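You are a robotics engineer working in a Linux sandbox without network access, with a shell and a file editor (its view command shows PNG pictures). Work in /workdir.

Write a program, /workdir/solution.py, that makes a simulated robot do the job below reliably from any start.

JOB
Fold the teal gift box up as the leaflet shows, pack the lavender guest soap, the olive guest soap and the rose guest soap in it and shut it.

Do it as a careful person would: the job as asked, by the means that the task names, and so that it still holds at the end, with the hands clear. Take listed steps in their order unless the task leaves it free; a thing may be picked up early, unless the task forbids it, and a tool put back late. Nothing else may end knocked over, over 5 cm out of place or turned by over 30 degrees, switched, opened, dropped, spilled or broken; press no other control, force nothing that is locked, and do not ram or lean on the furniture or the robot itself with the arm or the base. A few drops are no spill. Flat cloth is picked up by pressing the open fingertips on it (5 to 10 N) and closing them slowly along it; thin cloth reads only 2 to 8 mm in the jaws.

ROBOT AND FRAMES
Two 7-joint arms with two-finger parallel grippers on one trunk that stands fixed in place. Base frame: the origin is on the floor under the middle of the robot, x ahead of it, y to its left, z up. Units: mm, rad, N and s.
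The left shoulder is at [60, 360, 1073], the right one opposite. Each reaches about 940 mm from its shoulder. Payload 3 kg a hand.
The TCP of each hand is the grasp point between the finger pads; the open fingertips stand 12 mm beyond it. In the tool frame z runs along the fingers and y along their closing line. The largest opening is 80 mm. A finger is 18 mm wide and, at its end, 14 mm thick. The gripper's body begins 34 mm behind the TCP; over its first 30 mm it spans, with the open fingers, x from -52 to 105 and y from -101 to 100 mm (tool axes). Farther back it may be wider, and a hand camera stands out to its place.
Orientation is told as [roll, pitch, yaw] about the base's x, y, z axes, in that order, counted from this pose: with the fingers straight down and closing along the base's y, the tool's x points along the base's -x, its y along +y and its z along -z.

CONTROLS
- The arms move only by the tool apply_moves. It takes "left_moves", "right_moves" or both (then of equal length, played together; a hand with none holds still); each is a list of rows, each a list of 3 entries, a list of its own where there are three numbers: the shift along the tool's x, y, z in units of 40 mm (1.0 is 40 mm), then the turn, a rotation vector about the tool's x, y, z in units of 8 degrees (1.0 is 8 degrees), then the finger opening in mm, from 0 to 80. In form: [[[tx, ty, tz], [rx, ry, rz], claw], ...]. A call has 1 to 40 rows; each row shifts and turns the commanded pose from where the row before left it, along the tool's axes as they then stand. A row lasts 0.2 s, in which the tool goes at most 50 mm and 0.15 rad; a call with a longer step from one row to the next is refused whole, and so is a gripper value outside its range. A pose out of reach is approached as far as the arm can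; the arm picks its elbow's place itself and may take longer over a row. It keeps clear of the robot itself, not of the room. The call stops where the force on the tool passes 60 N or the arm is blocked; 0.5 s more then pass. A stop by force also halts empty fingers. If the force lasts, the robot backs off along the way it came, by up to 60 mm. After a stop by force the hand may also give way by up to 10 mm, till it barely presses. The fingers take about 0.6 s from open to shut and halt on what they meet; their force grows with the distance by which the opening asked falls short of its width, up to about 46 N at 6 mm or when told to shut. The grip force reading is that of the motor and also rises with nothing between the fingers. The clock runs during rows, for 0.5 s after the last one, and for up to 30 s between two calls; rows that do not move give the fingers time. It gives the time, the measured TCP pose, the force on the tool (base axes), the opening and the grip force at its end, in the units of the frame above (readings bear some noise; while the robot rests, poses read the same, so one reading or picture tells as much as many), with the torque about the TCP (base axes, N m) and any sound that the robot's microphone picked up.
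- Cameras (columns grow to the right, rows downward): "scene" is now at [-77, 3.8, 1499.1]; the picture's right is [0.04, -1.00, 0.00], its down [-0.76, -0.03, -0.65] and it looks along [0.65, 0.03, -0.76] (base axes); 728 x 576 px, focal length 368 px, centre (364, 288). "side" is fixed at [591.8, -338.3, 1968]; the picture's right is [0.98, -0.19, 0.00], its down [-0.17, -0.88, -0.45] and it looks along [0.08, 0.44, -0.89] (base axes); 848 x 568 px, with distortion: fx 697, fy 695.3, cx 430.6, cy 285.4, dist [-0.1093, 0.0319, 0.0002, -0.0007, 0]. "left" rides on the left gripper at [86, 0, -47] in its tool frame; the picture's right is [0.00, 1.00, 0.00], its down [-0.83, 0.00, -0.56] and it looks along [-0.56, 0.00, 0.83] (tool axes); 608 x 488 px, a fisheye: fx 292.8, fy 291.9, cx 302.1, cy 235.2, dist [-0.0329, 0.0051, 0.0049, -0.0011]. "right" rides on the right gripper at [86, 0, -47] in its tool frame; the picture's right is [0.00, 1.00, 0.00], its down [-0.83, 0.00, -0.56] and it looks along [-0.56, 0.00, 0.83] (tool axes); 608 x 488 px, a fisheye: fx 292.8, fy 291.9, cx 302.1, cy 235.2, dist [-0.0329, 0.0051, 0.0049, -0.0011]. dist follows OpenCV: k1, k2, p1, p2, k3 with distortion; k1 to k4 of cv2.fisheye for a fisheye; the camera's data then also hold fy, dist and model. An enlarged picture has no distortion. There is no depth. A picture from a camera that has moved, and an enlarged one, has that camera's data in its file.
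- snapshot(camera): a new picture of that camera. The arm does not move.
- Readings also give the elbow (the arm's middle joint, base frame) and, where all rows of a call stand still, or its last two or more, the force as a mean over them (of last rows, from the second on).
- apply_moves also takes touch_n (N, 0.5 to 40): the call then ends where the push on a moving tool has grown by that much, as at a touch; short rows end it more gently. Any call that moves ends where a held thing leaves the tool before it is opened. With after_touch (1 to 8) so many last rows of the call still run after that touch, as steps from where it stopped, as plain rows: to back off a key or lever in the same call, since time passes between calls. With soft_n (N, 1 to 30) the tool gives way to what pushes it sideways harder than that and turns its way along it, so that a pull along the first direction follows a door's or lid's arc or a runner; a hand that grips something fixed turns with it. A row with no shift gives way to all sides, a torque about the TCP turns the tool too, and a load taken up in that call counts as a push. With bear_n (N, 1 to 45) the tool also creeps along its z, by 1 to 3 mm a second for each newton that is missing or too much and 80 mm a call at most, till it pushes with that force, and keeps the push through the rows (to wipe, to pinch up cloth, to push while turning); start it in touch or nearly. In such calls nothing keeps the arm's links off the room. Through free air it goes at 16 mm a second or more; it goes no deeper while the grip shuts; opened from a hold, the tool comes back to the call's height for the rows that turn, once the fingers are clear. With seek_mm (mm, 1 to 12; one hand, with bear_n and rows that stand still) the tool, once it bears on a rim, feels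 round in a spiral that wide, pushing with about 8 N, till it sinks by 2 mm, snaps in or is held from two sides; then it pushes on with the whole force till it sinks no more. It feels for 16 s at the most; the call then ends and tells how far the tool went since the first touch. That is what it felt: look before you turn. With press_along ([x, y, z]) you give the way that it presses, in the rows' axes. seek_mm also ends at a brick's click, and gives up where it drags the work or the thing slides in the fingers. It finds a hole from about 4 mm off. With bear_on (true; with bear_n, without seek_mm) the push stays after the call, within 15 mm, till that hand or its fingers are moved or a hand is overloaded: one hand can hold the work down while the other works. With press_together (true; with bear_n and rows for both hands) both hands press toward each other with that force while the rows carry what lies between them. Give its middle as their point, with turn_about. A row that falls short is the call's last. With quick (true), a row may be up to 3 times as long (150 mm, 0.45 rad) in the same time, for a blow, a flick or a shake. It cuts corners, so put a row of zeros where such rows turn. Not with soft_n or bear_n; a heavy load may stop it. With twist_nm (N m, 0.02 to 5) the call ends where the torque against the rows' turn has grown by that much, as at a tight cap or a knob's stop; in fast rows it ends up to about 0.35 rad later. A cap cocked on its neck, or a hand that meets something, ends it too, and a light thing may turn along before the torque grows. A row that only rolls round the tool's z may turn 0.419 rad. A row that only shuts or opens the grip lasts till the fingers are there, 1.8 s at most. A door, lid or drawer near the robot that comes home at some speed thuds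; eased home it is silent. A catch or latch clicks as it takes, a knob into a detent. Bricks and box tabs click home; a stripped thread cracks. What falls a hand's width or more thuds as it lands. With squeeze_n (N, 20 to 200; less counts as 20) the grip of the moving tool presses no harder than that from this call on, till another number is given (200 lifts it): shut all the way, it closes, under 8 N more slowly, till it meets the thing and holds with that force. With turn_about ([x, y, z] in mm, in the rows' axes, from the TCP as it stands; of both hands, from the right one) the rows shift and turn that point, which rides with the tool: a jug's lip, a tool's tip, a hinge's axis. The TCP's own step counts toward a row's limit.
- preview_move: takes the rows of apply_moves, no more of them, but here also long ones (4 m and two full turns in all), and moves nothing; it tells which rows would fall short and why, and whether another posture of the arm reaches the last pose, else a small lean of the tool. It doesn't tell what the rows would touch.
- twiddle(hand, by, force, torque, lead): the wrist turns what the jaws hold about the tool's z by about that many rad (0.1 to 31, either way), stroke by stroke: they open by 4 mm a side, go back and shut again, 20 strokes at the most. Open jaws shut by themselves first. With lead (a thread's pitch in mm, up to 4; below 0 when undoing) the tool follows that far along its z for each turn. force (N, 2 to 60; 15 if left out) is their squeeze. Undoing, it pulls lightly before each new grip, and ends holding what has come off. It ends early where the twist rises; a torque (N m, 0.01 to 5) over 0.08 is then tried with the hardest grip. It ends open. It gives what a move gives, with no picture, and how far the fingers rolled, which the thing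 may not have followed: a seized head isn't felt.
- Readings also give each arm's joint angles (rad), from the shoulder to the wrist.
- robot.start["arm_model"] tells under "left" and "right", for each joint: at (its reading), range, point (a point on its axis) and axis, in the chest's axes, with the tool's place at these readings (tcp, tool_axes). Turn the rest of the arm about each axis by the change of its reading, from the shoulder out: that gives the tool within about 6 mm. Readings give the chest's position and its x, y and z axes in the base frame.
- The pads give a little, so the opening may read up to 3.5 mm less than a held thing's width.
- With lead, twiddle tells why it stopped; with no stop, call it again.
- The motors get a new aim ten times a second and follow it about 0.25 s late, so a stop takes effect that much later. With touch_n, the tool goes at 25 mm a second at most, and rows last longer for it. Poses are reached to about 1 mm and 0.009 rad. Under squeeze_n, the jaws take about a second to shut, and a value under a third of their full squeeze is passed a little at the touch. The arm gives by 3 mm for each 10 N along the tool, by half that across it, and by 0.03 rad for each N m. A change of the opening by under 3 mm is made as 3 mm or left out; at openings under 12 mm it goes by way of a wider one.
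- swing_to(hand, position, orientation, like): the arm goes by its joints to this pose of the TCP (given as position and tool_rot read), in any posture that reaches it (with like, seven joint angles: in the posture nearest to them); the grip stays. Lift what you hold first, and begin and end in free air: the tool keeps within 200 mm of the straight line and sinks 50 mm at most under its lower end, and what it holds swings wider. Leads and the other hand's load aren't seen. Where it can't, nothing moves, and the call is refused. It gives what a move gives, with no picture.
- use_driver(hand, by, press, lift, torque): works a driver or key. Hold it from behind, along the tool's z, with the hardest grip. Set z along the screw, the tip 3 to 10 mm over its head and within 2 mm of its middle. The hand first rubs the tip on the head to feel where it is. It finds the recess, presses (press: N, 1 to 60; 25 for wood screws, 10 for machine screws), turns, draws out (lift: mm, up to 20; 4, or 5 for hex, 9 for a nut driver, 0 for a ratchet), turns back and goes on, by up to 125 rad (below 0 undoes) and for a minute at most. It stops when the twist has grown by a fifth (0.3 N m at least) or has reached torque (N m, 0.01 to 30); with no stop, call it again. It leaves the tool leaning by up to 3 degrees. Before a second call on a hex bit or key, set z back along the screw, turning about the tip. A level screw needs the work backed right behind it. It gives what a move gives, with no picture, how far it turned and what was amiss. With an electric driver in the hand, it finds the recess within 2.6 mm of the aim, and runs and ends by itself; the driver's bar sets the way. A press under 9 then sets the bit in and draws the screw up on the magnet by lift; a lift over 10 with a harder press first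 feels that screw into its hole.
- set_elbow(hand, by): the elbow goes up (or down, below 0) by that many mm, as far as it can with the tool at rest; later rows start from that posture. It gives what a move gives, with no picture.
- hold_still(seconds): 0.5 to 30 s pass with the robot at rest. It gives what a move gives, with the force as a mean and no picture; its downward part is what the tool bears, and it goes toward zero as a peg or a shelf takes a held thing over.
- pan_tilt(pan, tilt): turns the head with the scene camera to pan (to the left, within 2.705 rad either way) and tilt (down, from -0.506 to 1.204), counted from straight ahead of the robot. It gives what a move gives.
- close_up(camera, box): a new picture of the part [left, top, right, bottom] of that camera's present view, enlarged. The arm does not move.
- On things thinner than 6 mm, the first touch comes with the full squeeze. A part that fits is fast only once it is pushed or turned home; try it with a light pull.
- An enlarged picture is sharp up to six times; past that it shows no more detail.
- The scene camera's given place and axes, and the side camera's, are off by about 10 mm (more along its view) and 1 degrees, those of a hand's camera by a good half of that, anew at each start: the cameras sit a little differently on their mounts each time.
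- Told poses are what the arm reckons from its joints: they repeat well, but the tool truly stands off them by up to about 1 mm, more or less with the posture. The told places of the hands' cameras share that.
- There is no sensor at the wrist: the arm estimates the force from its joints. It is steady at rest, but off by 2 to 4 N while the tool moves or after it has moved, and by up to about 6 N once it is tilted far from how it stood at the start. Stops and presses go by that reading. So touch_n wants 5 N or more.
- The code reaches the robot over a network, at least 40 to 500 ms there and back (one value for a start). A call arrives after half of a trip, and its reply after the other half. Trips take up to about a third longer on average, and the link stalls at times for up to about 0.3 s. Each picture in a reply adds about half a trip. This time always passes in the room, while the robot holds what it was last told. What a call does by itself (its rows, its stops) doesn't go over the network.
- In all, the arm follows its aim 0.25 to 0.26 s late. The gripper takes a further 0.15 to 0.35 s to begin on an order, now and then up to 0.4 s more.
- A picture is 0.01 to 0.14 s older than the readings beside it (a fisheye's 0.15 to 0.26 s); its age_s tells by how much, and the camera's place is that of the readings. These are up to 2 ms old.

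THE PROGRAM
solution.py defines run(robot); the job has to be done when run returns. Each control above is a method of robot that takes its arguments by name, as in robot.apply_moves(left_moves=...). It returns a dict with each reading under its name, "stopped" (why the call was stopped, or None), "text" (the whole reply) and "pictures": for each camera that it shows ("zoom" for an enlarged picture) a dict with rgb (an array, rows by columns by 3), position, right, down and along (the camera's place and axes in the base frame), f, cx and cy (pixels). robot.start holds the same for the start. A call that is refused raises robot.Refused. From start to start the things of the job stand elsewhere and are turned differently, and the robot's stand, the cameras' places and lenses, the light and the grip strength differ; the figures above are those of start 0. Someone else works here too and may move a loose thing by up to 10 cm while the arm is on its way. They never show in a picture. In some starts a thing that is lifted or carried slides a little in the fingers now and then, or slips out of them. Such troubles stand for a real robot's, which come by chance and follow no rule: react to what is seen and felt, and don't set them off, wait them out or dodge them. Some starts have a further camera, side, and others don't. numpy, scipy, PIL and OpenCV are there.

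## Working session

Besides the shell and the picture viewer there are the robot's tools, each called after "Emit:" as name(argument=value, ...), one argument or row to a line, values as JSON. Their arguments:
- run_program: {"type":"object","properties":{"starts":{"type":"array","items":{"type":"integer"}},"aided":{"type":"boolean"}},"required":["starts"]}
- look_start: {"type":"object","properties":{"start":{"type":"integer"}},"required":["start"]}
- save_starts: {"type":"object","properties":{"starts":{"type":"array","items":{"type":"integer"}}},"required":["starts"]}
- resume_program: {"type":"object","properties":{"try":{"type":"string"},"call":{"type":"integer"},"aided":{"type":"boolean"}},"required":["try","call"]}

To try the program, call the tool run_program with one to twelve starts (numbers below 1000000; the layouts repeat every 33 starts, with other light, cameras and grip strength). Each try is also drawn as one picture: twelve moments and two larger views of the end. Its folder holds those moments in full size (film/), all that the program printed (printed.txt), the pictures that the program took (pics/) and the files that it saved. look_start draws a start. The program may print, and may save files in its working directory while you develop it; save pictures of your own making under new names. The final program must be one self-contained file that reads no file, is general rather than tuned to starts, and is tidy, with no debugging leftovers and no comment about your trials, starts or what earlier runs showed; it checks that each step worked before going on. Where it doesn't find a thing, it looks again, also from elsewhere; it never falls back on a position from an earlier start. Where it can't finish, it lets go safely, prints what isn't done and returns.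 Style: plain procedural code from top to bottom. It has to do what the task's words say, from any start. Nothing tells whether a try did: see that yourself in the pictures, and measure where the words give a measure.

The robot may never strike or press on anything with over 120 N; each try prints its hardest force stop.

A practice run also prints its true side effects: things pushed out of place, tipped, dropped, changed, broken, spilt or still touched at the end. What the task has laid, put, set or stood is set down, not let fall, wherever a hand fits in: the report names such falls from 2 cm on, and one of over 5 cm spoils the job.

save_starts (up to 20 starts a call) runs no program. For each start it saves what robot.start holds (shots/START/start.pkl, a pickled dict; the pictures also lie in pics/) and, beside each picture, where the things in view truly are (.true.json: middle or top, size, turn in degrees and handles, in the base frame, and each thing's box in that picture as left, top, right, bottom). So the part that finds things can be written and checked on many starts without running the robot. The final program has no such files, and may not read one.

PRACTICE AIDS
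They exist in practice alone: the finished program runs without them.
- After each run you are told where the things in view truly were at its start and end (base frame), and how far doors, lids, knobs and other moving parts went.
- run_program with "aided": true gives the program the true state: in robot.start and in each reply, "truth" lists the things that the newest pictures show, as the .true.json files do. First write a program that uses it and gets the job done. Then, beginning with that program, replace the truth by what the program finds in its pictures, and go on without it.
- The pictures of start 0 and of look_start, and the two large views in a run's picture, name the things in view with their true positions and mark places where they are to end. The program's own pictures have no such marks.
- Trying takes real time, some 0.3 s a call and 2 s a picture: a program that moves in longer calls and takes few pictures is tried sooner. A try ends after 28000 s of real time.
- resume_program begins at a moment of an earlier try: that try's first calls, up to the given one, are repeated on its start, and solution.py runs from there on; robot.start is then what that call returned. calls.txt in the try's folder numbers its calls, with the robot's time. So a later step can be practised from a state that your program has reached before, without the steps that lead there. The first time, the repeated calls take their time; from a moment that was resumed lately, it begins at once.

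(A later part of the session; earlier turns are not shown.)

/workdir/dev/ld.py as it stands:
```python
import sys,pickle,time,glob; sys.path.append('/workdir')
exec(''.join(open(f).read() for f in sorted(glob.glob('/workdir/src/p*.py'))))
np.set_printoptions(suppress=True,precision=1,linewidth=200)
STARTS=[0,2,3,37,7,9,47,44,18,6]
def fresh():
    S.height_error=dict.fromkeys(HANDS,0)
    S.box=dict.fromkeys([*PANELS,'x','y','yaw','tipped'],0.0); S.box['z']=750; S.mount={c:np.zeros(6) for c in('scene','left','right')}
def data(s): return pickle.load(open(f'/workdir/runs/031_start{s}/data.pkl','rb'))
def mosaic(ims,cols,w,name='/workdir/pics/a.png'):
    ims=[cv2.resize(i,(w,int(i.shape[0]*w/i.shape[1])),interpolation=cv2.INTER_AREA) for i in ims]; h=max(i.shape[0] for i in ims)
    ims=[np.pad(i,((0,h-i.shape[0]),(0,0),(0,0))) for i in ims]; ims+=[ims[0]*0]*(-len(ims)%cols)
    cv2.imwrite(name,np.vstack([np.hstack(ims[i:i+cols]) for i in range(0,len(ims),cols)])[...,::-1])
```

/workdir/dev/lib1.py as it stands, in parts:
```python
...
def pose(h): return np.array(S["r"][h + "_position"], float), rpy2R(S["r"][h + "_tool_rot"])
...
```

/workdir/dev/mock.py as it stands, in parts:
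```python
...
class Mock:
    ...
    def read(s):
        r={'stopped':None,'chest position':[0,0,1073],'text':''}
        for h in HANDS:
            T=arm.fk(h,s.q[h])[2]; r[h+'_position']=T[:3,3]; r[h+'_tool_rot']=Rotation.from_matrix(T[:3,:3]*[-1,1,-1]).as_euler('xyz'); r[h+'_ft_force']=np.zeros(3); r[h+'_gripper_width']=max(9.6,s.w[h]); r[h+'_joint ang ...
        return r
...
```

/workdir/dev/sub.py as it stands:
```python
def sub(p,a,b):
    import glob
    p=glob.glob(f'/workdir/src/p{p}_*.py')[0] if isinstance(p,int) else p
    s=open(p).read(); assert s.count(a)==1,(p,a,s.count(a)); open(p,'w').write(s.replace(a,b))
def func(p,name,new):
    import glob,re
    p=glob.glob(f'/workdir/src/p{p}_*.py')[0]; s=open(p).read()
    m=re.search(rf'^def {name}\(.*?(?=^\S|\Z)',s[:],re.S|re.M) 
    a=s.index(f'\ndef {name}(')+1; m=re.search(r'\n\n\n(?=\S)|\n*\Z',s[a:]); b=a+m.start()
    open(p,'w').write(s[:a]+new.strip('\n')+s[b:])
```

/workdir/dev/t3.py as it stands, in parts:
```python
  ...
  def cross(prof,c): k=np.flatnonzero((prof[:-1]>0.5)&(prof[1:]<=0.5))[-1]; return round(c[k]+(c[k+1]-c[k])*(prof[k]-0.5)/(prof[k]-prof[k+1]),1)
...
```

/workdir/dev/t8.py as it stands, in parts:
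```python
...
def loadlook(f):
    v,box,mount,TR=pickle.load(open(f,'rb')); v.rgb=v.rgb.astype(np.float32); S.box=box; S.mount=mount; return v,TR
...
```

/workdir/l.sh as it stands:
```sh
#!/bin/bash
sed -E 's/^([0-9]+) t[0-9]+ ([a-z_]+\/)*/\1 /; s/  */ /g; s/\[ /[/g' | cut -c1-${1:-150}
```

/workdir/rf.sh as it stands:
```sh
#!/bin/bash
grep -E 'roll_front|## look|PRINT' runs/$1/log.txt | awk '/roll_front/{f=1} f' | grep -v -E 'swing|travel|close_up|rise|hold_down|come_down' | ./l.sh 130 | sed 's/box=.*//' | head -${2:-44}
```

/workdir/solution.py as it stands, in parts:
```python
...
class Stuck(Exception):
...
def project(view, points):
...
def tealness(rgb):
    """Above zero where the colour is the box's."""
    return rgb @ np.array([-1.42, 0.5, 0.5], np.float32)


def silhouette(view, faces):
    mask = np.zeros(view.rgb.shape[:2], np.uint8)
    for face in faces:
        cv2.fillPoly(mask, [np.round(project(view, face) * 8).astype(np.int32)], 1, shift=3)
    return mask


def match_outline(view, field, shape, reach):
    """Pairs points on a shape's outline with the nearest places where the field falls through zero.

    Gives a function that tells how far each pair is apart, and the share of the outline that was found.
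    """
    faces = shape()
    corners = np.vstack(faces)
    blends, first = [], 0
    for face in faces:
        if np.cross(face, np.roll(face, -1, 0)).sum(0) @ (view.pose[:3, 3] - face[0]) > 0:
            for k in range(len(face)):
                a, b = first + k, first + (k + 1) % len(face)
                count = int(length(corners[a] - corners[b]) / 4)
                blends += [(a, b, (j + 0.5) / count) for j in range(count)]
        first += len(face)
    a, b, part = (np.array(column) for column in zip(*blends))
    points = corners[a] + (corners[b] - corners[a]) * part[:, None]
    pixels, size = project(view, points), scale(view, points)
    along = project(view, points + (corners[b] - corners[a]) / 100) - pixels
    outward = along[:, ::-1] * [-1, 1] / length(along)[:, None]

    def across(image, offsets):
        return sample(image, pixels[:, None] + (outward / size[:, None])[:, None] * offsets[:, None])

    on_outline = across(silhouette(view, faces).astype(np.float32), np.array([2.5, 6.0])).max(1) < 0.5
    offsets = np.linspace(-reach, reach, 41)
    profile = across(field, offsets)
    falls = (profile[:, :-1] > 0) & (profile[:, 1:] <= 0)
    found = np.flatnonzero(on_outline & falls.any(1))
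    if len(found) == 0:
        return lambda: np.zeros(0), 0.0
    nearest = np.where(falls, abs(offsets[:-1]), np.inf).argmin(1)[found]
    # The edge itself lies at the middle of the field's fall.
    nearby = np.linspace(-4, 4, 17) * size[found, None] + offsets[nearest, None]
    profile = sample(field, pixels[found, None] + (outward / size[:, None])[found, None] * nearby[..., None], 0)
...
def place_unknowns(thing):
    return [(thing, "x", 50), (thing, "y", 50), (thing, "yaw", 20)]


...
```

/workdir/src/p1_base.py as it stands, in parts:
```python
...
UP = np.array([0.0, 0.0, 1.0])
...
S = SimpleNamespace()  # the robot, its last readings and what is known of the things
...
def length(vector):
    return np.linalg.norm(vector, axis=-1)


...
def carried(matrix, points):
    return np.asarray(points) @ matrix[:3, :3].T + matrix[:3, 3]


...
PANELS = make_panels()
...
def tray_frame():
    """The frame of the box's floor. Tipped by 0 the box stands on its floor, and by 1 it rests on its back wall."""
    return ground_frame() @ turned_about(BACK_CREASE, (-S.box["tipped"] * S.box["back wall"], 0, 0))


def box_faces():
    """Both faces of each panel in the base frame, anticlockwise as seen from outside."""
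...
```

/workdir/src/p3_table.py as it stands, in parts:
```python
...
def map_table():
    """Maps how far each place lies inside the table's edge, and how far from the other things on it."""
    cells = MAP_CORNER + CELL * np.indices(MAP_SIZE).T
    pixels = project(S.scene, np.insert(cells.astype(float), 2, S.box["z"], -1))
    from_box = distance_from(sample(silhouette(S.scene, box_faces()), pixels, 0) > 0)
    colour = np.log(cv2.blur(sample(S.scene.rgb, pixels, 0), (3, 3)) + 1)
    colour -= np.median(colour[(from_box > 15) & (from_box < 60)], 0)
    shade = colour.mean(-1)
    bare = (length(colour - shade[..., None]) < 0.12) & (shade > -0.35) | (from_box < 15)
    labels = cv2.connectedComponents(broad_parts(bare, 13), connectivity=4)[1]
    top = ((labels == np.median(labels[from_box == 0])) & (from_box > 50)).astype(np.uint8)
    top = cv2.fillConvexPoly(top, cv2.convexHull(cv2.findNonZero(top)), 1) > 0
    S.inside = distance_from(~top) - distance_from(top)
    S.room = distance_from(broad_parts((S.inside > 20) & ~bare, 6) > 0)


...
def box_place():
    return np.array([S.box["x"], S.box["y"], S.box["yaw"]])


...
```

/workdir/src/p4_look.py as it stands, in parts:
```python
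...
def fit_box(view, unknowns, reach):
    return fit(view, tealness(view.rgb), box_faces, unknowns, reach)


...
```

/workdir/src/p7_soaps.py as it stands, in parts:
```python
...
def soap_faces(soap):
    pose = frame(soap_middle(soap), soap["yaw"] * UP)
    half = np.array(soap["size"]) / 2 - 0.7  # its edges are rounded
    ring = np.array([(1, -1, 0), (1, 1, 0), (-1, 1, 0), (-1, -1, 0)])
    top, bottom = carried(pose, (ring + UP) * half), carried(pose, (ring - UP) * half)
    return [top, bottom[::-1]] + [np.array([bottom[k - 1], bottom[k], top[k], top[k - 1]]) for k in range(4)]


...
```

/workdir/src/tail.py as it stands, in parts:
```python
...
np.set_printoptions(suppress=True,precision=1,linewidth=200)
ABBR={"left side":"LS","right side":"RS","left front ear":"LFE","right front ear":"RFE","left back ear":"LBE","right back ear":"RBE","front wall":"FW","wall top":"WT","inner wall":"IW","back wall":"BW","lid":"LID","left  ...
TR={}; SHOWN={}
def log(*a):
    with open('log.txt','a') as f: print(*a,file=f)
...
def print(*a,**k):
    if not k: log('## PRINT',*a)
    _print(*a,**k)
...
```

```bash
cd /workdir && grep -h '## look' runs/058_start*/log.txt runs/055_start*/log.txt | grep tip1 | cut -c1-170 | awk '{$1="";$2="";print}' | cut -c1-140 | awk '{split($1,a,"/"); if (a[1]<0.76 && a[2]<0.76) print}'; cat dev/t8.py | head -30; cd dev; cat > t17.py <<'E'
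exec(open('ld.py').read())
ims=[]
for f in sys.argv[1:]:
    view,box,S.mount,TR=pickle.load(open(f'/workdir/runs/{f}.pkl','rb')); S.box=box
    im=view.rgb.copy()
    for f in box_faces(): cv2.polylines(im,[np.round(project(view,f)).astype(np.int32)],True,(255,255,0))
    t=(tealness(view.rgb.astype(np.float32))>0).astype(np.uint8)*255
    ims+=[im,np.dstack([t]*3)]
mosaic(ims,4,400)
E
python t17.py 058_start10/look338 058_start13/look369
```

```text
  0.62/0.65/0.84/0.68/0.84/0.54/0.77/0.83 tip1 338 t805 [650. 192. 100.] err [ 25.6 4.2 -33.8 -0.2] BW=8/42 FL=70/64
  0.17/0.17/0.30/0.22/0.30/0.36/0.31/0.42 tip1 374 t934 [650. 192. 100.] err [41.6 7.2 7.2 -0.2] BW=8/42
  0.36/0.23/0.38/0.41/0.33/0.41/0.15/0.15 tip1 399 t1037 [650. 192. 100.] err [41.6 7.2 7.2 -0.2] LS=91/89 RS=83/89 LFE=90/90 RFE=90/90 LBE=
  0.17/0.30/0.35/0.37/0.32/0.35/0.16/0.16 tip1 424 t1135 [650. 192. 100.] err [41.6 7.2 7.2 -0.2] LS=91/89 RS=83/89 LFE=90/90 RFE=90/90 LBE=
  0.66/0.65/0.72/0.73/0.66/0.68/0.73/0.61 tip1 374 t802 [790. 180. 100.] err [ 9.8 0.7 -17.4 -0.1] BW=23/42 LW=99/99
  0.64/0.63/0.66/0.65/0.66/0.53/0.56/0.80 tip1 403 t876 [796. 183. 101.] err [ 19.4 4.1 -34.6 1.2] FW=70/89 BW=7/42 FL=47/59
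  0.13/0.13/0.45/0.40 tip1 456 t1018 [794. 183. 101.] err [44.4 11.1 6.4 0.4] FW=70/89 BW=7/39
  0.44/0.45/0.45/0.33 tip1 477 t1075 [794. 183. 101.] err [44.4 11.1 6.4 0.4] LS=89/89 RS=87/89 LFE=90/90 RFE=90/90 LBE=90/87 RBE=89/88 FW=7
  0.42/0.59/0.45/0.36 tip1 498 t1131 [794. 183. 101.] err [44.4 11.1 6.4 0.4] LS=89/89 RS=87/89 LFE=90/90 RFE=90/90 LBE=90/87 RBE=89/88 FW=7
  0.70/0.68/0.77/0.78/0.74/0.74/0.77/0.76 tip1 311 t740 [760. 239. 105.] err [ 10.5 3. -19. 0.1] WT=90/76 IW=90/103 BW=23/43 RW=99/100
  0.61/0.60/0.61/0.64/0.60/0.61/0.61/0.63 tip1 340 t827 [760. 240. 105.] err [ 10.7 3. -19.2 0.3] WT=90/76 IW=90/103 BW=22/43 LW=99/100
  0.68/0.69/0.69/0.67/0.69/0.63/0.69/0.78 tip1 369 t914 [761. 244. 105.] err [ 15.8 7. -36. 0.1] LS=78/89 FW=60/90 WT=91/76 IW=90/103 BW=6/4
  0.10/0.10/0.17/0.14 tip1 401 t1028 [761. 244. 105.] err [40.8 14. 6. 0.1] LS=78/89 FW=60/90 WT=91/76 IW=90/103 BW=6/41 RW=72/98
  0.15/0.14/0.26/0.15 tip1 422 t1089 [761. 244. 105.] err [40.8 14. 6. 0.1] LS=78/89 RS=93/89 LFE=90/90 RFE=90/90 LBE=90/87 RBE=90/88 FW=60/
  0.15/0.14/0.15/0.15 tip1 443 t1155 [761. 244. 105.] err [40.8 14. 6. 0.1] LS=78/89 RS=93/89 LFE=90/90 RFE=90/90 LBE=90/87 RBE=90/88 FW=60/
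exec(open('ld.py').read())
def loadlook(f):
    v,box,mount,TR=pickle.load(open(f,'rb')); v.rgb=v.rgb.astype(np.float32); S.box=box; S.mount=mount; return v,TR
def draw(v,faces=None):
    im=v.rgb.astype(np.uint8).copy()
    for f in faces or box_faces(): cv2.polylines(im,[np.round(project(v,f)).astype(np.int32)],True,(255,255,0))
    return im
if __name__=='__main__':
    v,TR=loadlook('/workdir/runs/037_start7/look239.pkl')
    print(S.box); print(TR['box'])
    T=TR['box']
    S.box.update({'front wall':90,'tipped':42,'yaw':110})
    c=carried(tray_frame(),[0,0,1.5]); S.box['x']+=T['centre'][0]-c[0]; S.box['y']+=T['centre'][1]-c[1]
    print(box_place()); a=draw(v)
    S.box['tipped']=44
    print(fit_box(v,place_unknowns(S.box),30),box_place())
    print(read_creases(v,['tipped']),box_place(),S.box['tipped'])
    mosaic([a,draw(v)],2,600)
```

View /workdir/pics/a.png

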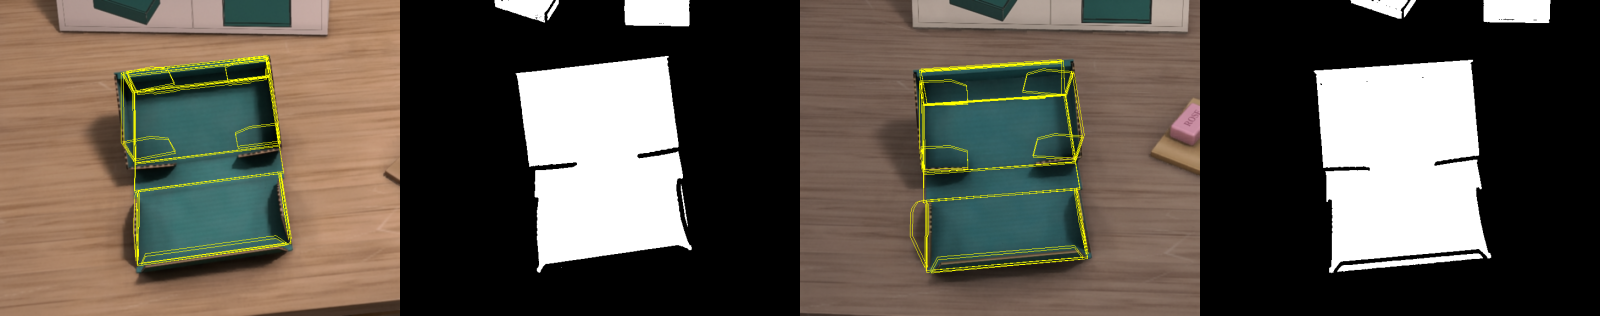

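```bash
cd /workdir/dev; cat > t17.py <<'E'
exec(open('t8.py').read().split("\nif __name__")[0])
def truth(TR):
    for k,t in TR.items():
        n=k[4:].replace('lid wing','wing').replace('lid flap','flap')
        if n in PANELS: S.box[n]=t['now']
    T=TR['box']; S.box['yaw']=T['yaw']; S.box['tipped']=float(T.get('tilt',0)>20)
    c=carried(tray_frame(),[0,0,1.5]); S.box['x']+=T['centre'][0]-c[0]; S.box['y']+=T['centre'][1]-c[1]
if __name__=='__main__':
  ims=[]
  for f in sys.argv[1:]:
    v,TR=loadlook(f'/workdir/runs/{f}.pkl'); truth(TR); p=box_place()
    q=fit_box(v,place_unknowns(S.box),5); print(f,q,box_place()-p,S.mount['scene'],[round(match_outline(v,tealness(v.rgb),box_faces,w)[1],2) for w in(2,3,4,5)])
    im=(tealness(v.rgb)>0).astype(np.uint8)[...,None]*np.array([0,120,120],np.uint8)
    for face in box_faces():
        if np.cross(face, np.roll(face, -1, 0)).sum(0) @ (v.pose[:3, 3] - face[0]) > 0: cv2.polylines(im,[np.round(project(v,face)).astype(np.int32)],True,(255,255,0))
    ims+=[im]
  mosaic(ims,2,700)
E
python t17.py 058_start10/look338 058_start13/look340
```

```text
058_start10/look338 0.6119402985074627 [0.8 0.9 0.1] [-1.6 -7.7 13.7  0.3  0.4  0.2] [np.float64(0.59), np.float64(0.61), np.float64(0.63), np.float64(0.64)]
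058_start13/look340 0.541501976284585 [-0.   0.4  0.4] [-6.4  5.1 15.8 -0.   0.9 -0. ] [np.float64(0.49), np.float64(0.59), np.float64(0.66), np.float64(0.77)]
```

View /workdir/pics/a.png

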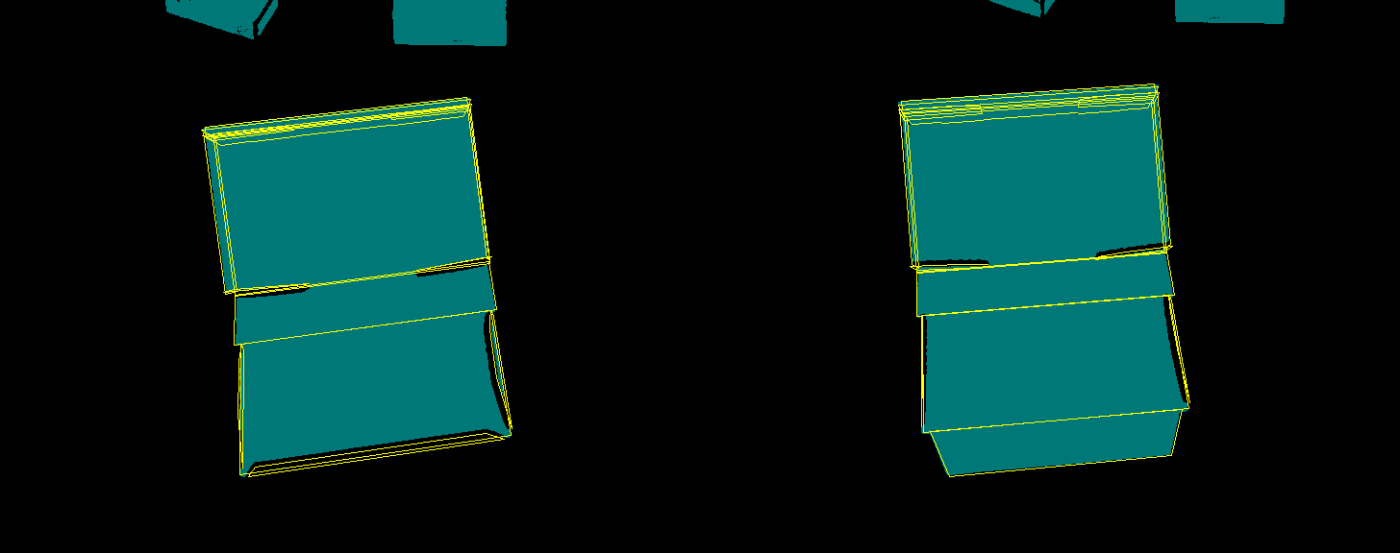

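```bash
cd /workdir && python - <<'E'
exec(open('dev/sub.py').read())
sub(2,'''def match_outline(view, field, shape, reach):''','''def faces_camera(view, face):
    return np.cross(face, np.roll(face, -1, 0)).sum(-2) @ view.pose[:3, 3] > ...


def match_outline(view, field, shape, reach):''')
func(2,'faces_camera','''
def in_sight(view, faces):
    """Whether a face, or each of several, is turned to the camera."""
    normals = np.cross(faces, np.roll(faces, -1, -2)).sum(-2)
    return (normals * (view.pose[:3, 3] - faces[..., 0, :])).sum(-1) > 0


def rim_faces(top, bottom):
    """The faces that join a top face to a bottom face."""
    return np.stack([np.roll(bottom[::-1], 1, 0), bottom[::-1], top, np.roll(top, 1, 0)], 1)
''')
sub(2,'''        if np.cross(face, np.roll(face, -1, 0)).sum(0) @ (view.pose[:3, 3] - face[0]) > 0:''','''        if in_sight(view, face):''')
sub(2,'''    offsets = np.linspace(-reach, reach, 41)
''','''    if shape is box_faces:  # the card's cut edges are brown, and hide the outline where they lie before it
        rims = np.vstack([rim_faces(*pair) for pair in zip(faces[::2], faces[1::2])])
        on_outline &= across(silhouette(view, rims[in_sight(view, rims)]), np.array([-1.5]))[:, 0] < 0.5
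    offsets = np.linspace(-reach, reach, 41)
''')
sub(2,'''across(silhouette(view, faces).astype(np.float32), np''','''across(silhouette(view, faces), np''')
func(2,'silhouette','''
def silhouette(view, faces):
    mask = np.zeros(view.rgb.shape[:2], np.float32)
    corners = np.round(project(view, np.vstack(faces)) * 8).astype(np.int32)
    for outline in np.split(corners, np.cumsum([len(face) for face in faces])[:-1]):
        cv2.fillPoly(mask, [outline], 1, shift=3)
    return mask
''')
sub(7,'''    top, bottom = carried(pose, (ring + UP) * half), carried(pose, (ring - UP) * half)
    return [top, bottom[::-1]] + [np.array([bottom[k - 1], bottom[k], top[k], top[k - 1]]) for k in range(4)]''','''    top, bottom = carried(pose, (ring + UP) * half), carried(pose, (ring[::-1] - UP) * half)
    return [top, bottom, *rim_faces(top, bottom)]''')
sub(3,'''pixels, 0) > 0)''','''pixels, 0) > 0.5)''')
E
cd dev; cat > t18.py <<'E'
exec(open('t17.py').read().split("\nif __name__=='__main__':\n  ims")[0])
import re,collections
R=collections.defaultdict(list); t0=time.time(); n=0
for d in sorted(glob.glob('/workdir/runs/05[58]_start*'))+sorted(glob.glob('/workdir/runs/049_start*')):
    L=open(d+'/log.txt').read()
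    for k,c in re.findall(r'## done (\d+) \w+ (\d+)',L):
        fs=[f for f in sorted(glob.glob(d+'/look*.pkl')) if int(f[-7:-4])<=int(c)]
        if not fs or k=='18': continue
        v,TR=loadlook(fs[-1]); truth(TR); p=box_place(); q=fit_box(v,place_unknowns(S.box),5); n+=1
        R[int(k)].append((round(float(q),2),d[-11:].replace('_start','/')[-6:],round(float(length((box_place()-p)[:2])),1)))
for k in sorted(R): print(k,sorted(R[k])[:3],np.median([a for a,*_ in R[k]]),max(a[2] for a in R[k]))
print((time.time()-t0)/n)
E
python t18.py
```

```text
2 [(0.99, '/058/5', 0.5), (0.99, '055/11', 1.9), (1.0, '/049/0', 0.9)] 1.0 1.9
3 [(0.99, '/049/0', 0.8), (0.99, '055/10', 0.9), (0.99, '055/11', 1.4)] 1.0 2.1
4 [(0.98, '/055/8', 0.3), (0.98, '/058/6', 1.7), (0.98, '055/10', 1.3)] 0.99 2.2
5 [(0.98, '/058/6', 1.3), (0.99, '/055/5', 0.3), (0.99, '/055/8', 0.6)] 1.0 2.3
6 [(0.96, '/049/4', 0.5), (0.99, '/055/9', 0.6), (0.99, '055/10', 1.2)] 1.0 2.2
7 [(0.99, '/049/1', 1.0), (0.99, '/049/4', 0.7), (0.99, '/055/5', 0.8)] 0.99 2.3
8 [(0.99, '/049/4', 0.7), (0.99, '/058/6', 1.0), (0.99, '055/11', 1.3)] 1.0 1.9
9 [(0.99, '/055/5', 0.9), (1.0, '/049/0', 0.7), (1.0, '/049/1', 0.6)] 1.0 2.0
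10 [(0.95, '/049/1', 1.1), (0.97, '/049/0', 1.4), (0.99, '/055/5', 1.2)] 1.0 2.4
11 [(0.88, '058/13', 0.9), (0.92, '/049/1', 0.6), (0.93, '/055/8', 0.9)] 1.0 3.4
12 [(0.87, '058/12', 1.6), (0.89, '/055/5', 1.6), (0.9, '/058/5', 1.5)] 0.97 3.2
13 [(0.67, '058/13', 1.8), (0.86, '058/10', 2.5), (0.88, '/058/5', 2.5)] 0.94 4.6
14 [(0.89, '/058/5', 1.0), (0.94, '/058/6', 1.2), (0.95, '/049/0', 1.8)] 0.98 2.6
15 [(0.92, '/058/5', 1.5), (0.96, '/049/4', 0.4), (0.97, '/049/0', 1.7)] 0.97 2.5
16 [(0.94, '/049/0', 2.2), (0.94, '/058/6', 1.4), (0.97, '/049/1', 1.0)] 0.97 2.8
17 [(0.95, '/058/6', 1.4), (0.96, '/049/4', 0.8), (0.97, '/049/1', 1.4)] 0.98 2.6
19 [(0.0, '058/14', 111.6), (0.02, '/049/0', 126.6), (0.05, '/049/1', 113.0)] 0.92 126.6
0.11755046207234607
```

```bash
cd /workdir/dev; python t17.py 058_start13/look369; python - <<'E'
import cv2
a=cv2.imread('/workdir/pics/a.png'); cv2.imwrite('/workdir/pics/a.png',cv2.resize(a[60:500,160:540],None,fx=1.6,fy=1.6))
E
```

```text
058_start13/look369 0.6739130434782609 [-1.7 -0.7  0.1] [-6.4  5.1 15.8 -0.   0.9 -0. ] [np.float64(0.67), np.float64(0.67), np.float64(0.67), np.float64(0.7)]
```

View /workdir/pics/a.png

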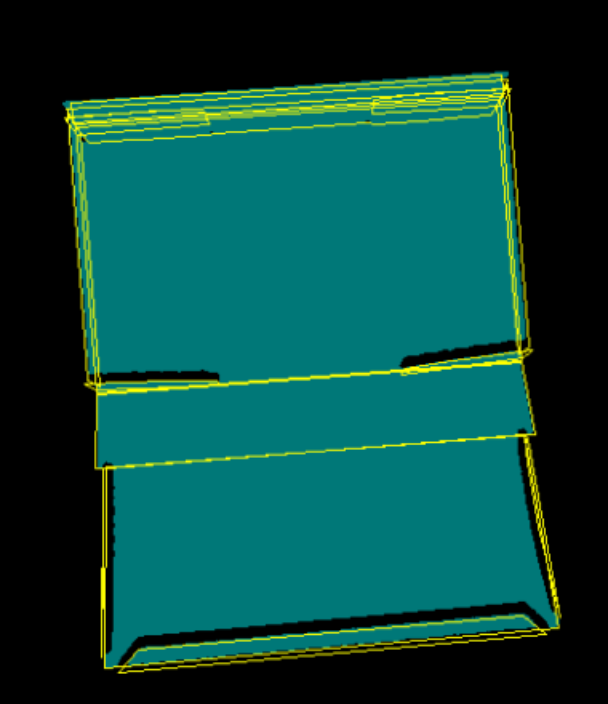

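```bash
cd /workdir && python - <<'E'
exec(open('dev/sub.py').read())
sub(2,'''np.array([-1.5]))[:, 0] < 0.5''','''np.array([-1.0, -3.0])).max(1) < 0.5''')
E
cd dev; python t18.py; cat t9.py | head -40
```

```text
2 [(0.99, '/058/5', 0.5), (0.99, '055/11', 1.9), (1.0, '/049/0', 0.9)] 1.0 1.9
3 [(0.99, '/049/0', 0.8), (0.99, '055/10', 0.9), (0.99, '055/11', 1.4)] 1.0 2.1
4 [(0.99, '/049/0', 0.1), (0.99, '/049/1', 0.4), (0.99, '/055/9', 1.0)] 1.0 2.2
5 [(0.99, '/055/9', 0.4), (0.99, '/058/6', 1.3), (0.99, '055/10', 1.1)] 1.0 2.3
6 [(0.99, '/055/9', 0.6), (0.99, '055/10', 1.1), (1.0, '/049/0', 1.2)] 1.0 2.2
7 [(0.98, '058/13', 0.5), (0.99, '/049/1', 0.6), (0.99, '/055/5', 0.7)] 0.99 1.9
8 [(0.99, '/049/4', 0.7), (0.99, '/058/6', 0.9), (0.99, '055/11', 1.2)] 1.0 2.2
9 [(0.99, '/055/5', 0.8), (1.0, '/049/0', 0.6), (1.0, '/049/1', 0.7)] 1.0 2.1
10 [(0.98, '/049/1', 1.1), (0.99, '/055/9', 0.6), (0.99, '/058/5', 0.7)] 1.0 2.4
11 [(0.97, '/049/1', 0.6), (0.99, '/055/8', 0.9), (0.99, '/058/6', 2.3)] 1.0 3.3
12 [(0.94, '/055/5', 1.6), (0.95, '/058/5', 1.5), (0.99, '/049/0', 1.3)] 1.0 3.2
13 [(0.95, '058/10', 2.2), (0.96, '/055/5', 2.4), (0.96, '/058/5', 2.0)] 0.98 4.5
14 [(0.95, '/058/6', 1.1), (0.97, '/055/5', 2.4), (0.98, '/049/0', 1.9)] 0.985 2.6
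15 [(0.94, '/058/5', 1.0), (0.97, '/049/4', 1.0), (0.97, '/058/6', 1.7)] 0.99 2.6
16 [(0.94, '/058/6', 1.8), (0.98, '/049/0', 1.8), (0.98, '/049/4', 0.7)] 0.99 2.5
17 [(0.88, '/058/5', 1.8), (0.96, '/049/4', 0.6), (0.98, '/058/6', 1.3)] 0.995 3.3
19 [(0.0, '/049/0', 123.8), (0.0, '/058/5', 129.0), (0.0, '055/11', 131.2)] 0.67 131.2
0.11856161833908152
exec(open('t8.py').read().split("if __name__")[0])
import json
from PIL import Image
def pic(p):
    d=json.load(open(p+'.json')); d['rgb']=np.array(Image.open(p+'.png').convert('RGB')); return d
v,TR=loadlook('/workdir/runs/046_start0/look620.pkl')
P=pic('/workdir/runs/046_start0/pics/683_scene'); 
def park(*a): pass
def views_of_the_table(): yield S.scene
class R:
    def close_up(s,camera,box):
        l,t,r,b=box; k=728/(r-l); d=dict(P); d['rgb']=cv2.resize(P['rgb'][t:b,l:r],None,fx=k,fy=k,interpolation=cv2.INTER_CUBIC); d['f']=P['f']*k; d['cx']=(P['cx']-l)*k; d['cy']=(P['cy']-t)*k
        return {'pictures':{'zoom':d}}
S.robot=R(); S.scene=make_view('scene',P); b0=dict(S.box); T=TR['box']
for dy in (0,10,25,50,138):
    S.box=dict(b0); S.box.update(x=T['centre'][0],y=T['centre'][1]+dy); S.unchecked={}; expect(SHUT); t=time.time()
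    try: look()
    except Stuck as e: print(e)
    print(dy,box_place()-[*T['centre'][:2],T['yaw']],[S.box[k] for k in SHUT],round(time.time()-t,1))
S.box=dict(b0); S.box.update({'x':T['centre'][0],'y':T['centre'][1],'back wall':30,'lid':62,'flap':63}); v=box_close_up(); print(match_outline(v,tealness(v.rgb),box_faces,2.5)[1]); mosaic([draw(v)],1,600)
```

```bash
cd /workdir && grep -B12 -A3 'PRINT fold_wing' runs/058_start14/log.txt | ./l.sh 200;  grep -B3 -A1 'passed its limit' runs/058_start14/log.txt | ./l.sh 200; echo; grep -B8 -A22 'PRINT pack_soap' runs/058_start5/log.txt | grep -v swing | ./l.sh 170
```

```text
268 rise R [-68.2 196.3 191.1] F [-4 1 0] g20.5
269 swing swing left [-1.9 1. 2. 2.6 -0.9 1.3 0.8]
270 travel L [450. 403.5 306.6] F [0 0 -2] g0.0
271 swing swing right [0.4 -0.4 0. 2.5 0. 1. 0.4]
272 travel R [-308.4 414.1 356.9] F [1 1 -1] g20.5
273 close_up
## look 0.85/0.88 tip1 273 t652 [757. 31. 90.] err [-2.2 1.4 1.1 0.2] RW=98/100
## done 11 fold_wing 273 t652
274 travel L [297.8 322.8 252.4] F [0 2 -1] g20.1
275 swing swing left [-1. 0.7 1.4 2.3 -0.8 0.8 -0.7]
276 travel L [67.1 195.5 12.6] F [-1 1 -1] g20.1
277 touch_down L [66.6 195.3 9.6] F [0 1 1] g20.1 touch
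## PRINT fold_wing: the left hand came down on something
278 let_go L [76.1 196. 54.1] F [1 0 -1] g20.1
279 grip L [75.9 196. 53.9] F [0 0 -1] g79.9
280 rise L [77.1 196.1 119.7] F [-1 -1 -1] g79.9
95 fold_panel R [81.6 0.6 27.7] F [5 -1 2] g0.0 RS=135
96 wait RFE=-2 RBE=-2
97 rise R [79.7 -1.1 98.5] F [1 -2 1] g0.0 RS=79
98 rise L [-49.7 0.3 5.1] F [0 -1 -1] g49.5 STOP:d): the force on the tool passed its limit at 60 N (the readings are from after the stop); the commanded pose is now the mea
99 rise L [-49.8 0.6 119.4] F [0 0 0] g49.5

463 travel R [48.6 -280.5 88.3] F [0 0 -1] g80.0
464 take_soap R [48.7 -280.6 65.1] F [0 0 -2] g80.0
465 take_soap R [48.8 -282. 18.1] F [1 1 0] g80.0
466 grip R [48.7 -282. 18.1] F [1 1 0] g59.5
467 lay_soap R [48.5 -282. 48.7] F [0 2 0] g49.5 STOP:nd): the held thing left the tool; the commanded pose is now the measured one rose=(644,-292,761,-108,0)
468 rise R [48.2 -282.5 193.2] F [1 2 -2] g0.0
469 travel R [49.6 -280.8 108.8] F [0 1 0] g0.0
470 pack_soap R [50.2 -281.3 31.6] F [1 0 -1] g0.0 touch
## PRINT pack_soap: the right hand did not get where it was sent (stopped in row 4 (right hand): the held thing left the tool; the commanded pose is now the measured one)
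471 let_go R [49.6 -281.1 76.3] F [-1 1 -2] g0.0
472 grip R [49.6 -280.9 76.5] F [0 1 -2] g80.0
473 rise R [49.6 -280.5 119.7] F [0 1 -2] g80.0
474 rise R [49.6 -281.2 214.9] F [1 3 -2] g80.0
476 travel R [-261.3 -291.5 358.2] F [0 0 -1] g80.0
477 close_up
## look 0.98/0.98 477 t1016 [630. -10. -5.] err [-0.3 -0.9 0.3 0.4] BW=40/40
478 close_up
## soap rose scene [646. -292. 761.] 36 err [1.6 -0.2 0.3] 0.7
479 travel R [-135.8 -288.6 292.2] F [-1 0 -1] g80.0
481 travel R [49.3 -283.3 107.6] F [0 1 0] g80.0
482 snapshot
## soap rose right [644. -292. 762.] 36 err [-0.3 -0.5 0.8] 0.6
483 travel R [48.6 -282.9 89.3] F [1 0 -1] g80.0
484 take_soap R [48.3 -283. 62.8] F [-1 1 0] g80.0
485 take_soap R [48.3 -283.6 18.4] F [0 0 -1] g80.0
486 grip R [48.2 -283.6 18.4] F [0 0 0] g59.5
487 lay_soap R [48. -283.9 48.3] F [0 0 -3] g59.5 rose=(643,-293,791,-108,0)
488 rise R [48.1 -283.4 71.7] F [0 0 -2] g59.5 rose=(643,-292,814,-108,0)
489 travel R [-30.7 4. 67.6] F [1 0 -2] g59.5 rose=(588,0,810,-108,0)
```

```bash
cd /workdir && grep -E '^(97|98) ' runs/058_start14/text.txt | cut -c1-700; awk '/## done 3/{f=1} f' runs/058_start14/log.txt | ./l.sh 120 | head -16; for s in 5 6 10 12 13 14; do ./rf.sh 058_start$s 40 | grep -E 'FW=|touch' | sed -n 2,6p | cut -c1-110; echo; done
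```

```text
97 ['left_joint angles: [-0.476, 0.958, 0.857, 2.091, -1.23, 0.511, 0.054]', 'left_elbow: [346.0, 438.0, 1209.9]', 'right_joint angles: [-0.38, 0.88, 0.958, 1.862, -0.682, 0.803, -1.087]', 'right_elbow: [338.9, -399.1, 1238.0]', "right joints allow a turn about the tool's z of: [4.014, -2.793]"]
98 ['left_joint angles: [-0.476, 0.955, 0.857, 2.093, -1.225, 0.511, 0.052]', 'left_elbow: [345.9, 437.0, 1211.1]', 'right_joint angles: [-0.38, 0.88, 0.958, 1.861, -0.682, 0.805, -1.089]', 'right_elbow: [338.9, -399.1, 1238.0]', "left joints allow a turn about the tool's z of: [3.665, -3.665]", 'stops so far: 1, the hardest at 60 N', 'stopped in row 2 (left hand): the force on the tool passed its limit at 60 N (the readings are from after the stop); the commanded pose is now the measured one']
## done 3 fold_side 80 t185
81 travel L [-319.7 -25.2 223.4] F [1 -2 0] g49.5
82 swing swing left [-0.8 0.8 1.2 2.3 -1. 0.6 -0.1]
83 travel L [-50. -1. 12.2] F [0 0 0] g49.5
84 touch_down L [-50.2 0.3 5.2] F [1 -2 0] g49.5 touch
85 bear L [-50. 0.3 4.8] F [-5 -5 21] g49.5
86 travel R [186.8 -203.2 253.3] F [0 -1 0] g0.0
87 swing swing right [-0.2 0.5 0.6 2. -0.5 0.8 0.4]
88 travel R [162.6 0.4 8.2] F [0 0 1] g0.0
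89 come_down R [163.5 -0.2 1.5] F [1 0 2] g0.0 touch
90 come_down R [163.9 0.4 1.5] F [1 0 0] g0.0
91 bear R [158.5 0.1 2.4] F [11 -3 2] g0.0
92 lift_edge R [143.2 0.3 37.8] F [6 0 3] g0.0 RS=48
93 lift_edge R [168. 0.2 30. ] F [0 -1 0] g0.0 RS=20
94 fold_panel R [160.6 0.6 2.8] F [-2 -2 0] g0.0
95 fold_panel R [81.6 0.6 27.7] F [5 -1 2] g0.0 RS=135
248 lift_edge R [52.7 -189.4 31.1] F [-1 3 -1] g0.0 FW=0 WT=18 IW=3
251 roll_front R [66.8 -48.1 50.5] F [-1 -4 5] g37.4 LS=77 RS=77 RFE=111 FW=81 WT=74 IW=10
252 roll_front R [67. -43.3 46. ] F [0 1 2] g36.0 touch LS=89 RS=89 RFE=89 FW=86 WT=90 IW=12
253 roll_front R [66.4 -49.1 50.4] F [1 -3 5] g36.9 LS=84 RS=84 RFE=92 FW=81 WT=75 IW=9
254 roll_front R [66.1 -44.3 31.2] F [-1 0 6] g35.9 LS=90 RS=90 RFE=90 FW=88 WT=97 IW=35

248 lift_edge R [52.5 -189.5 30.3] F [2 -1 -2] g0.0 FW=0 WT=17 IW=0
250 roll_front R [65.5 -155.7 48.6] F [2 -6 0] g43.5 FW=4 WT=62 IW=13
251 roll_front R [65.9 -47.6 51.9] F [0 -5 -2] g36.0 LS=76 RFE=112 FW=87 WT=67 IW=7
252 roll_front R [64.9 -43.9 52.6] F [1 -5 2] g36.0 touch LS=84 RS=85 RFE=108 FW=92 WT=72 IW=9
253 roll_front R [65.5 -47.9 50.4] F [-1 -2 2] g36.3 RFE=93 FW=86 WT=70

193 lift_edge R [53. -189.3 31. ] F [1 1 0] g0.0 FW=0 WT=20 IW=0
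195 roll_front R [66.2 -155. 48.4] F [1 -4 0] g44.1 FW=5 WT=62 IW=12
196 roll_front R [66. -48.3 49.7] F [-3 -2 3] g35.5 LS=77 RS=77 RFE=116 FW=86 WT=72 IW=8
197 roll_front R [65.2 -42.8 52.2] F [-2 -4 4] g35.5 touch LS=83 RS=83 RFE=113 FW=92 WT=70
198 roll_front R [66.7 -47.6 49.7] F [-1 -2 5] g36.0 RFE=100 FW=86 WT=72

258 roll_front R [64.7 -44.3 46.4] F [1 1 2] g36.5 touch LS=89 RS=89 RFE=89 FW=85 WT=90
259 roll_front R [65.3 -51. 51.8] F [-3 -2 9] g37.4 LS=83 RS=83 RFE=91 FW=79 WT=75 IW=9
260 roll_front R [66.1 -45.5 32.1] F [0 -2 6] g35.5 LS=90 RS=90 FW=88 WT=98 IW=34
265 roll_front R [66.5 -59.2 14.2] F [0 1 -1] g9.3 RS=88 FW=90 WT=69 IW=111 
269 touch_down L [-41.8 -57.9 55.9] F [0 -1 3] g0.0 touch 

215 lift_edge R [53.3 -189.4 32.1] F [-1 1 0] g0.0 FW=0 WT=19 IW=2
217 roll_front R [65.5 -154.9 48.5] F [-1 -4 3] g44.1 FW=5 WT=60 IW=14
218 roll_front R [66.1 -48.2 50.3] F [-2 -3 4] g35.7 LS=76 RS=76 RFE=115 FW=87 WT=69 IW=10
219 roll_front R [65.1 -43.7 52.5] F [-3 -4 5] g35.5 touch LS=82 RS=83 RFE=113 FW=93
220 roll_front R [65.7 -46.8 49.9] F [-3 0 6] g36.1 RFE=102 FW=88

182 lift_edge R [53. -190.5 30.2] F [1 -1 0] g0.0 FW=0 WT=17 IW=2
184 roll_front R [66.2 -156.1 48.8] F [-2 -3 3] g42.9 FW=5 WT=59 IW=15
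185 roll_front R [66. -47.2 50.2] F [0 -5 4] g36.3 LS=78 RS=78 RFE=115 FW=88 WT=68 IW=10 
186 roll_front R [66.3 -44.8 52. ] F [0 -8 6] g35.6 touch LS=83 RS=84 RFE=111 FW=92
187 roll_front R [66.2 -47.2 49.3] F [2 -2 6] g36.6 RFE=99 FW=88
```

```bash
cd /workdir && for s in 13 14 10; do awk '/## done 6/{f=1} /## done 7/{exit} f' runs/058_start$s/log.txt | awk '/roll_front\/press_on/{f=1} f' | grep -v -E 'swing|travel|close_up' | ./l.sh 150; awk '/## done 7/{f=1} f' runs/058_start$s/log.txt | grep -v '##' | grep -E 'WT=|IW=' | ./l.sh 150; echo; done
```

```text
231 touch_down L [-42. -57.6 55.4] F [1 0 3] g0.0 touch
232 bear L [-42. -57.2 54.7] F [-2 -5 28] g0.0
233 grip R [66.1 -57.2 14.2] F [-1 4 -3] g9.2 WT=76 IW=104
234 roll_front R [66.3 -57.5 13.3] F [-2 5 1] g9.4 HEARD click, click WT=85 IW=96
235 grip R [66.4 -57.8 13.4] F [-1 0 -1] g30.4 WT=87 IW=92
236 rise R [66.4 -59.3 98.4] F [0 1 0] g30.4
237 rise L [-42.5 -56.7 62. ] F [1 2 0] g0.0 FW=89 WT=90 IW=90
238 rise L [-42.1 -57.5 127.2] F [1 1 0] g0.0
239 rise R [66.2 -58.8 126.5] F [0 1 -1] g30.4
## look 0.91/0.89 244 t578 [579. 195. -80.] err [0.1 -0.2 -0.7 -0. ] LS=74/89 RS=74/89 LFE=76/90 RFE=75/90 FW=91/89 WT=90/90 IW=90/90
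251 grip L [0.1 -58.1 30.5] F [-1 0 1] g39.5 WT=88
261 grip L [-0.4 -57.9 29.7] F [-1 -1 1] g9.4 IW=93
262 carry_tray L [1. 94. 121.4] F [0 -3 4] g9.2 LBE=90 WT=76 IW=104 BW=90 box=(584,162,805,6,92)

197 touch_down L [-42.5 -58.7 55.1] F [0 -1 1] g0.0 touch
198 bear L [-42.5 -58.2 54. ] F [-7 -4 30] g0.0
199 grip R [66.2 -57.9 14.6] F [0 1 2] g9.2 WT=76 IW=104
200 roll_front R [66.2 -57.9 13.4] F [1 1 2] g9.2 HEARD click, click WT=85 IW=96
201 grip R [65.9 -58.4 12.9] F [0 -2 2] g30.4 IW=93
202 rise R [65.8 -58.7 99.7] F [0 -1 0] g30.4 WT=87
203 rise L [-42.4 -58.1 59.9] F [0 -2 -1] g0.0 FW=89 IW=91
204 rise L [-43.2 -58.5 127.8] F [0 0 -1] g0.0
205 rise R [65.7 -58.2 126.9] F [1 -1 1] g30.4
## look 0.89/0.88 210 t489 [578. 34. -68.] err [-1.6 0.2 0.4 0.3] LS=73/89 RS=75/89 LFE=76/90 RFE=76/90 FW=92/89 WT=90/88 IW=90/91
227 grip L [-0.6 -58. 29.8] F [0 -2 0] g9.6 IW=94
231 grip L [-0. -58.3 29.9] F [1 -1 0] g39.6 WT=85
242 carry_tray L [0.5 -6.2 102.9] F [0 2 1] g9.6 IW=96 box=(742,31,783,90,42)
342 grip L [0.3 -58.8 31.6] F [1 -1 1] g39.6 WT=83

209 touch_down L [-41.2 -58.1 55.9] F [1 1 1] g0.0 touch box=(490,201,743,-74,0)
210 bear L [-40.7 -58.2 54.8] F [-4 -2 29] g0.0
211 grip R [66.3 -58.2 12.2] F [0 2 -1] g9.4 HEARD click, click WT=81 IW=100
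212 grip R [66.2 -58.5 13.8] F [0 0 -1] g30.4 WT=88 IW=91
213 rise R [65.7 -58.2 100. ] F [1 1 -2] g30.4
214 rise L [-41.6 -58.2 63.9] F [2 2 -2] g0.0
215 rise L [-41.2 -57.5 127.4] F [0 -1 0] g0.0
216 rise R [66.2 -57.5 126.6] F [0 0 -2] g30.4
## look 0.88/0.87 221 t521 [488. 202. -75.] err [-0.7 1. -1. 0.4] LS=74/89 RS=75/89 LFE=76/90 RFE=76/90 FW=93/89 WT=90/89 IW=90/90
238 grip L [0.9 -57.8 29.6] F [1 -1 0] g9.4 IW=93 box=(511,142,743,11,0)
242 grip L [-0.2 -57.6 30.5] F [0 0 0] g39.4 WT=86
252 grip L [0.3 -57.3 29.7] F [0 -3 0] g9.4 IW=95
254 grip L [0.8 -7.3 103.3] F [1 -2 -1] g39.4 WT=84
```

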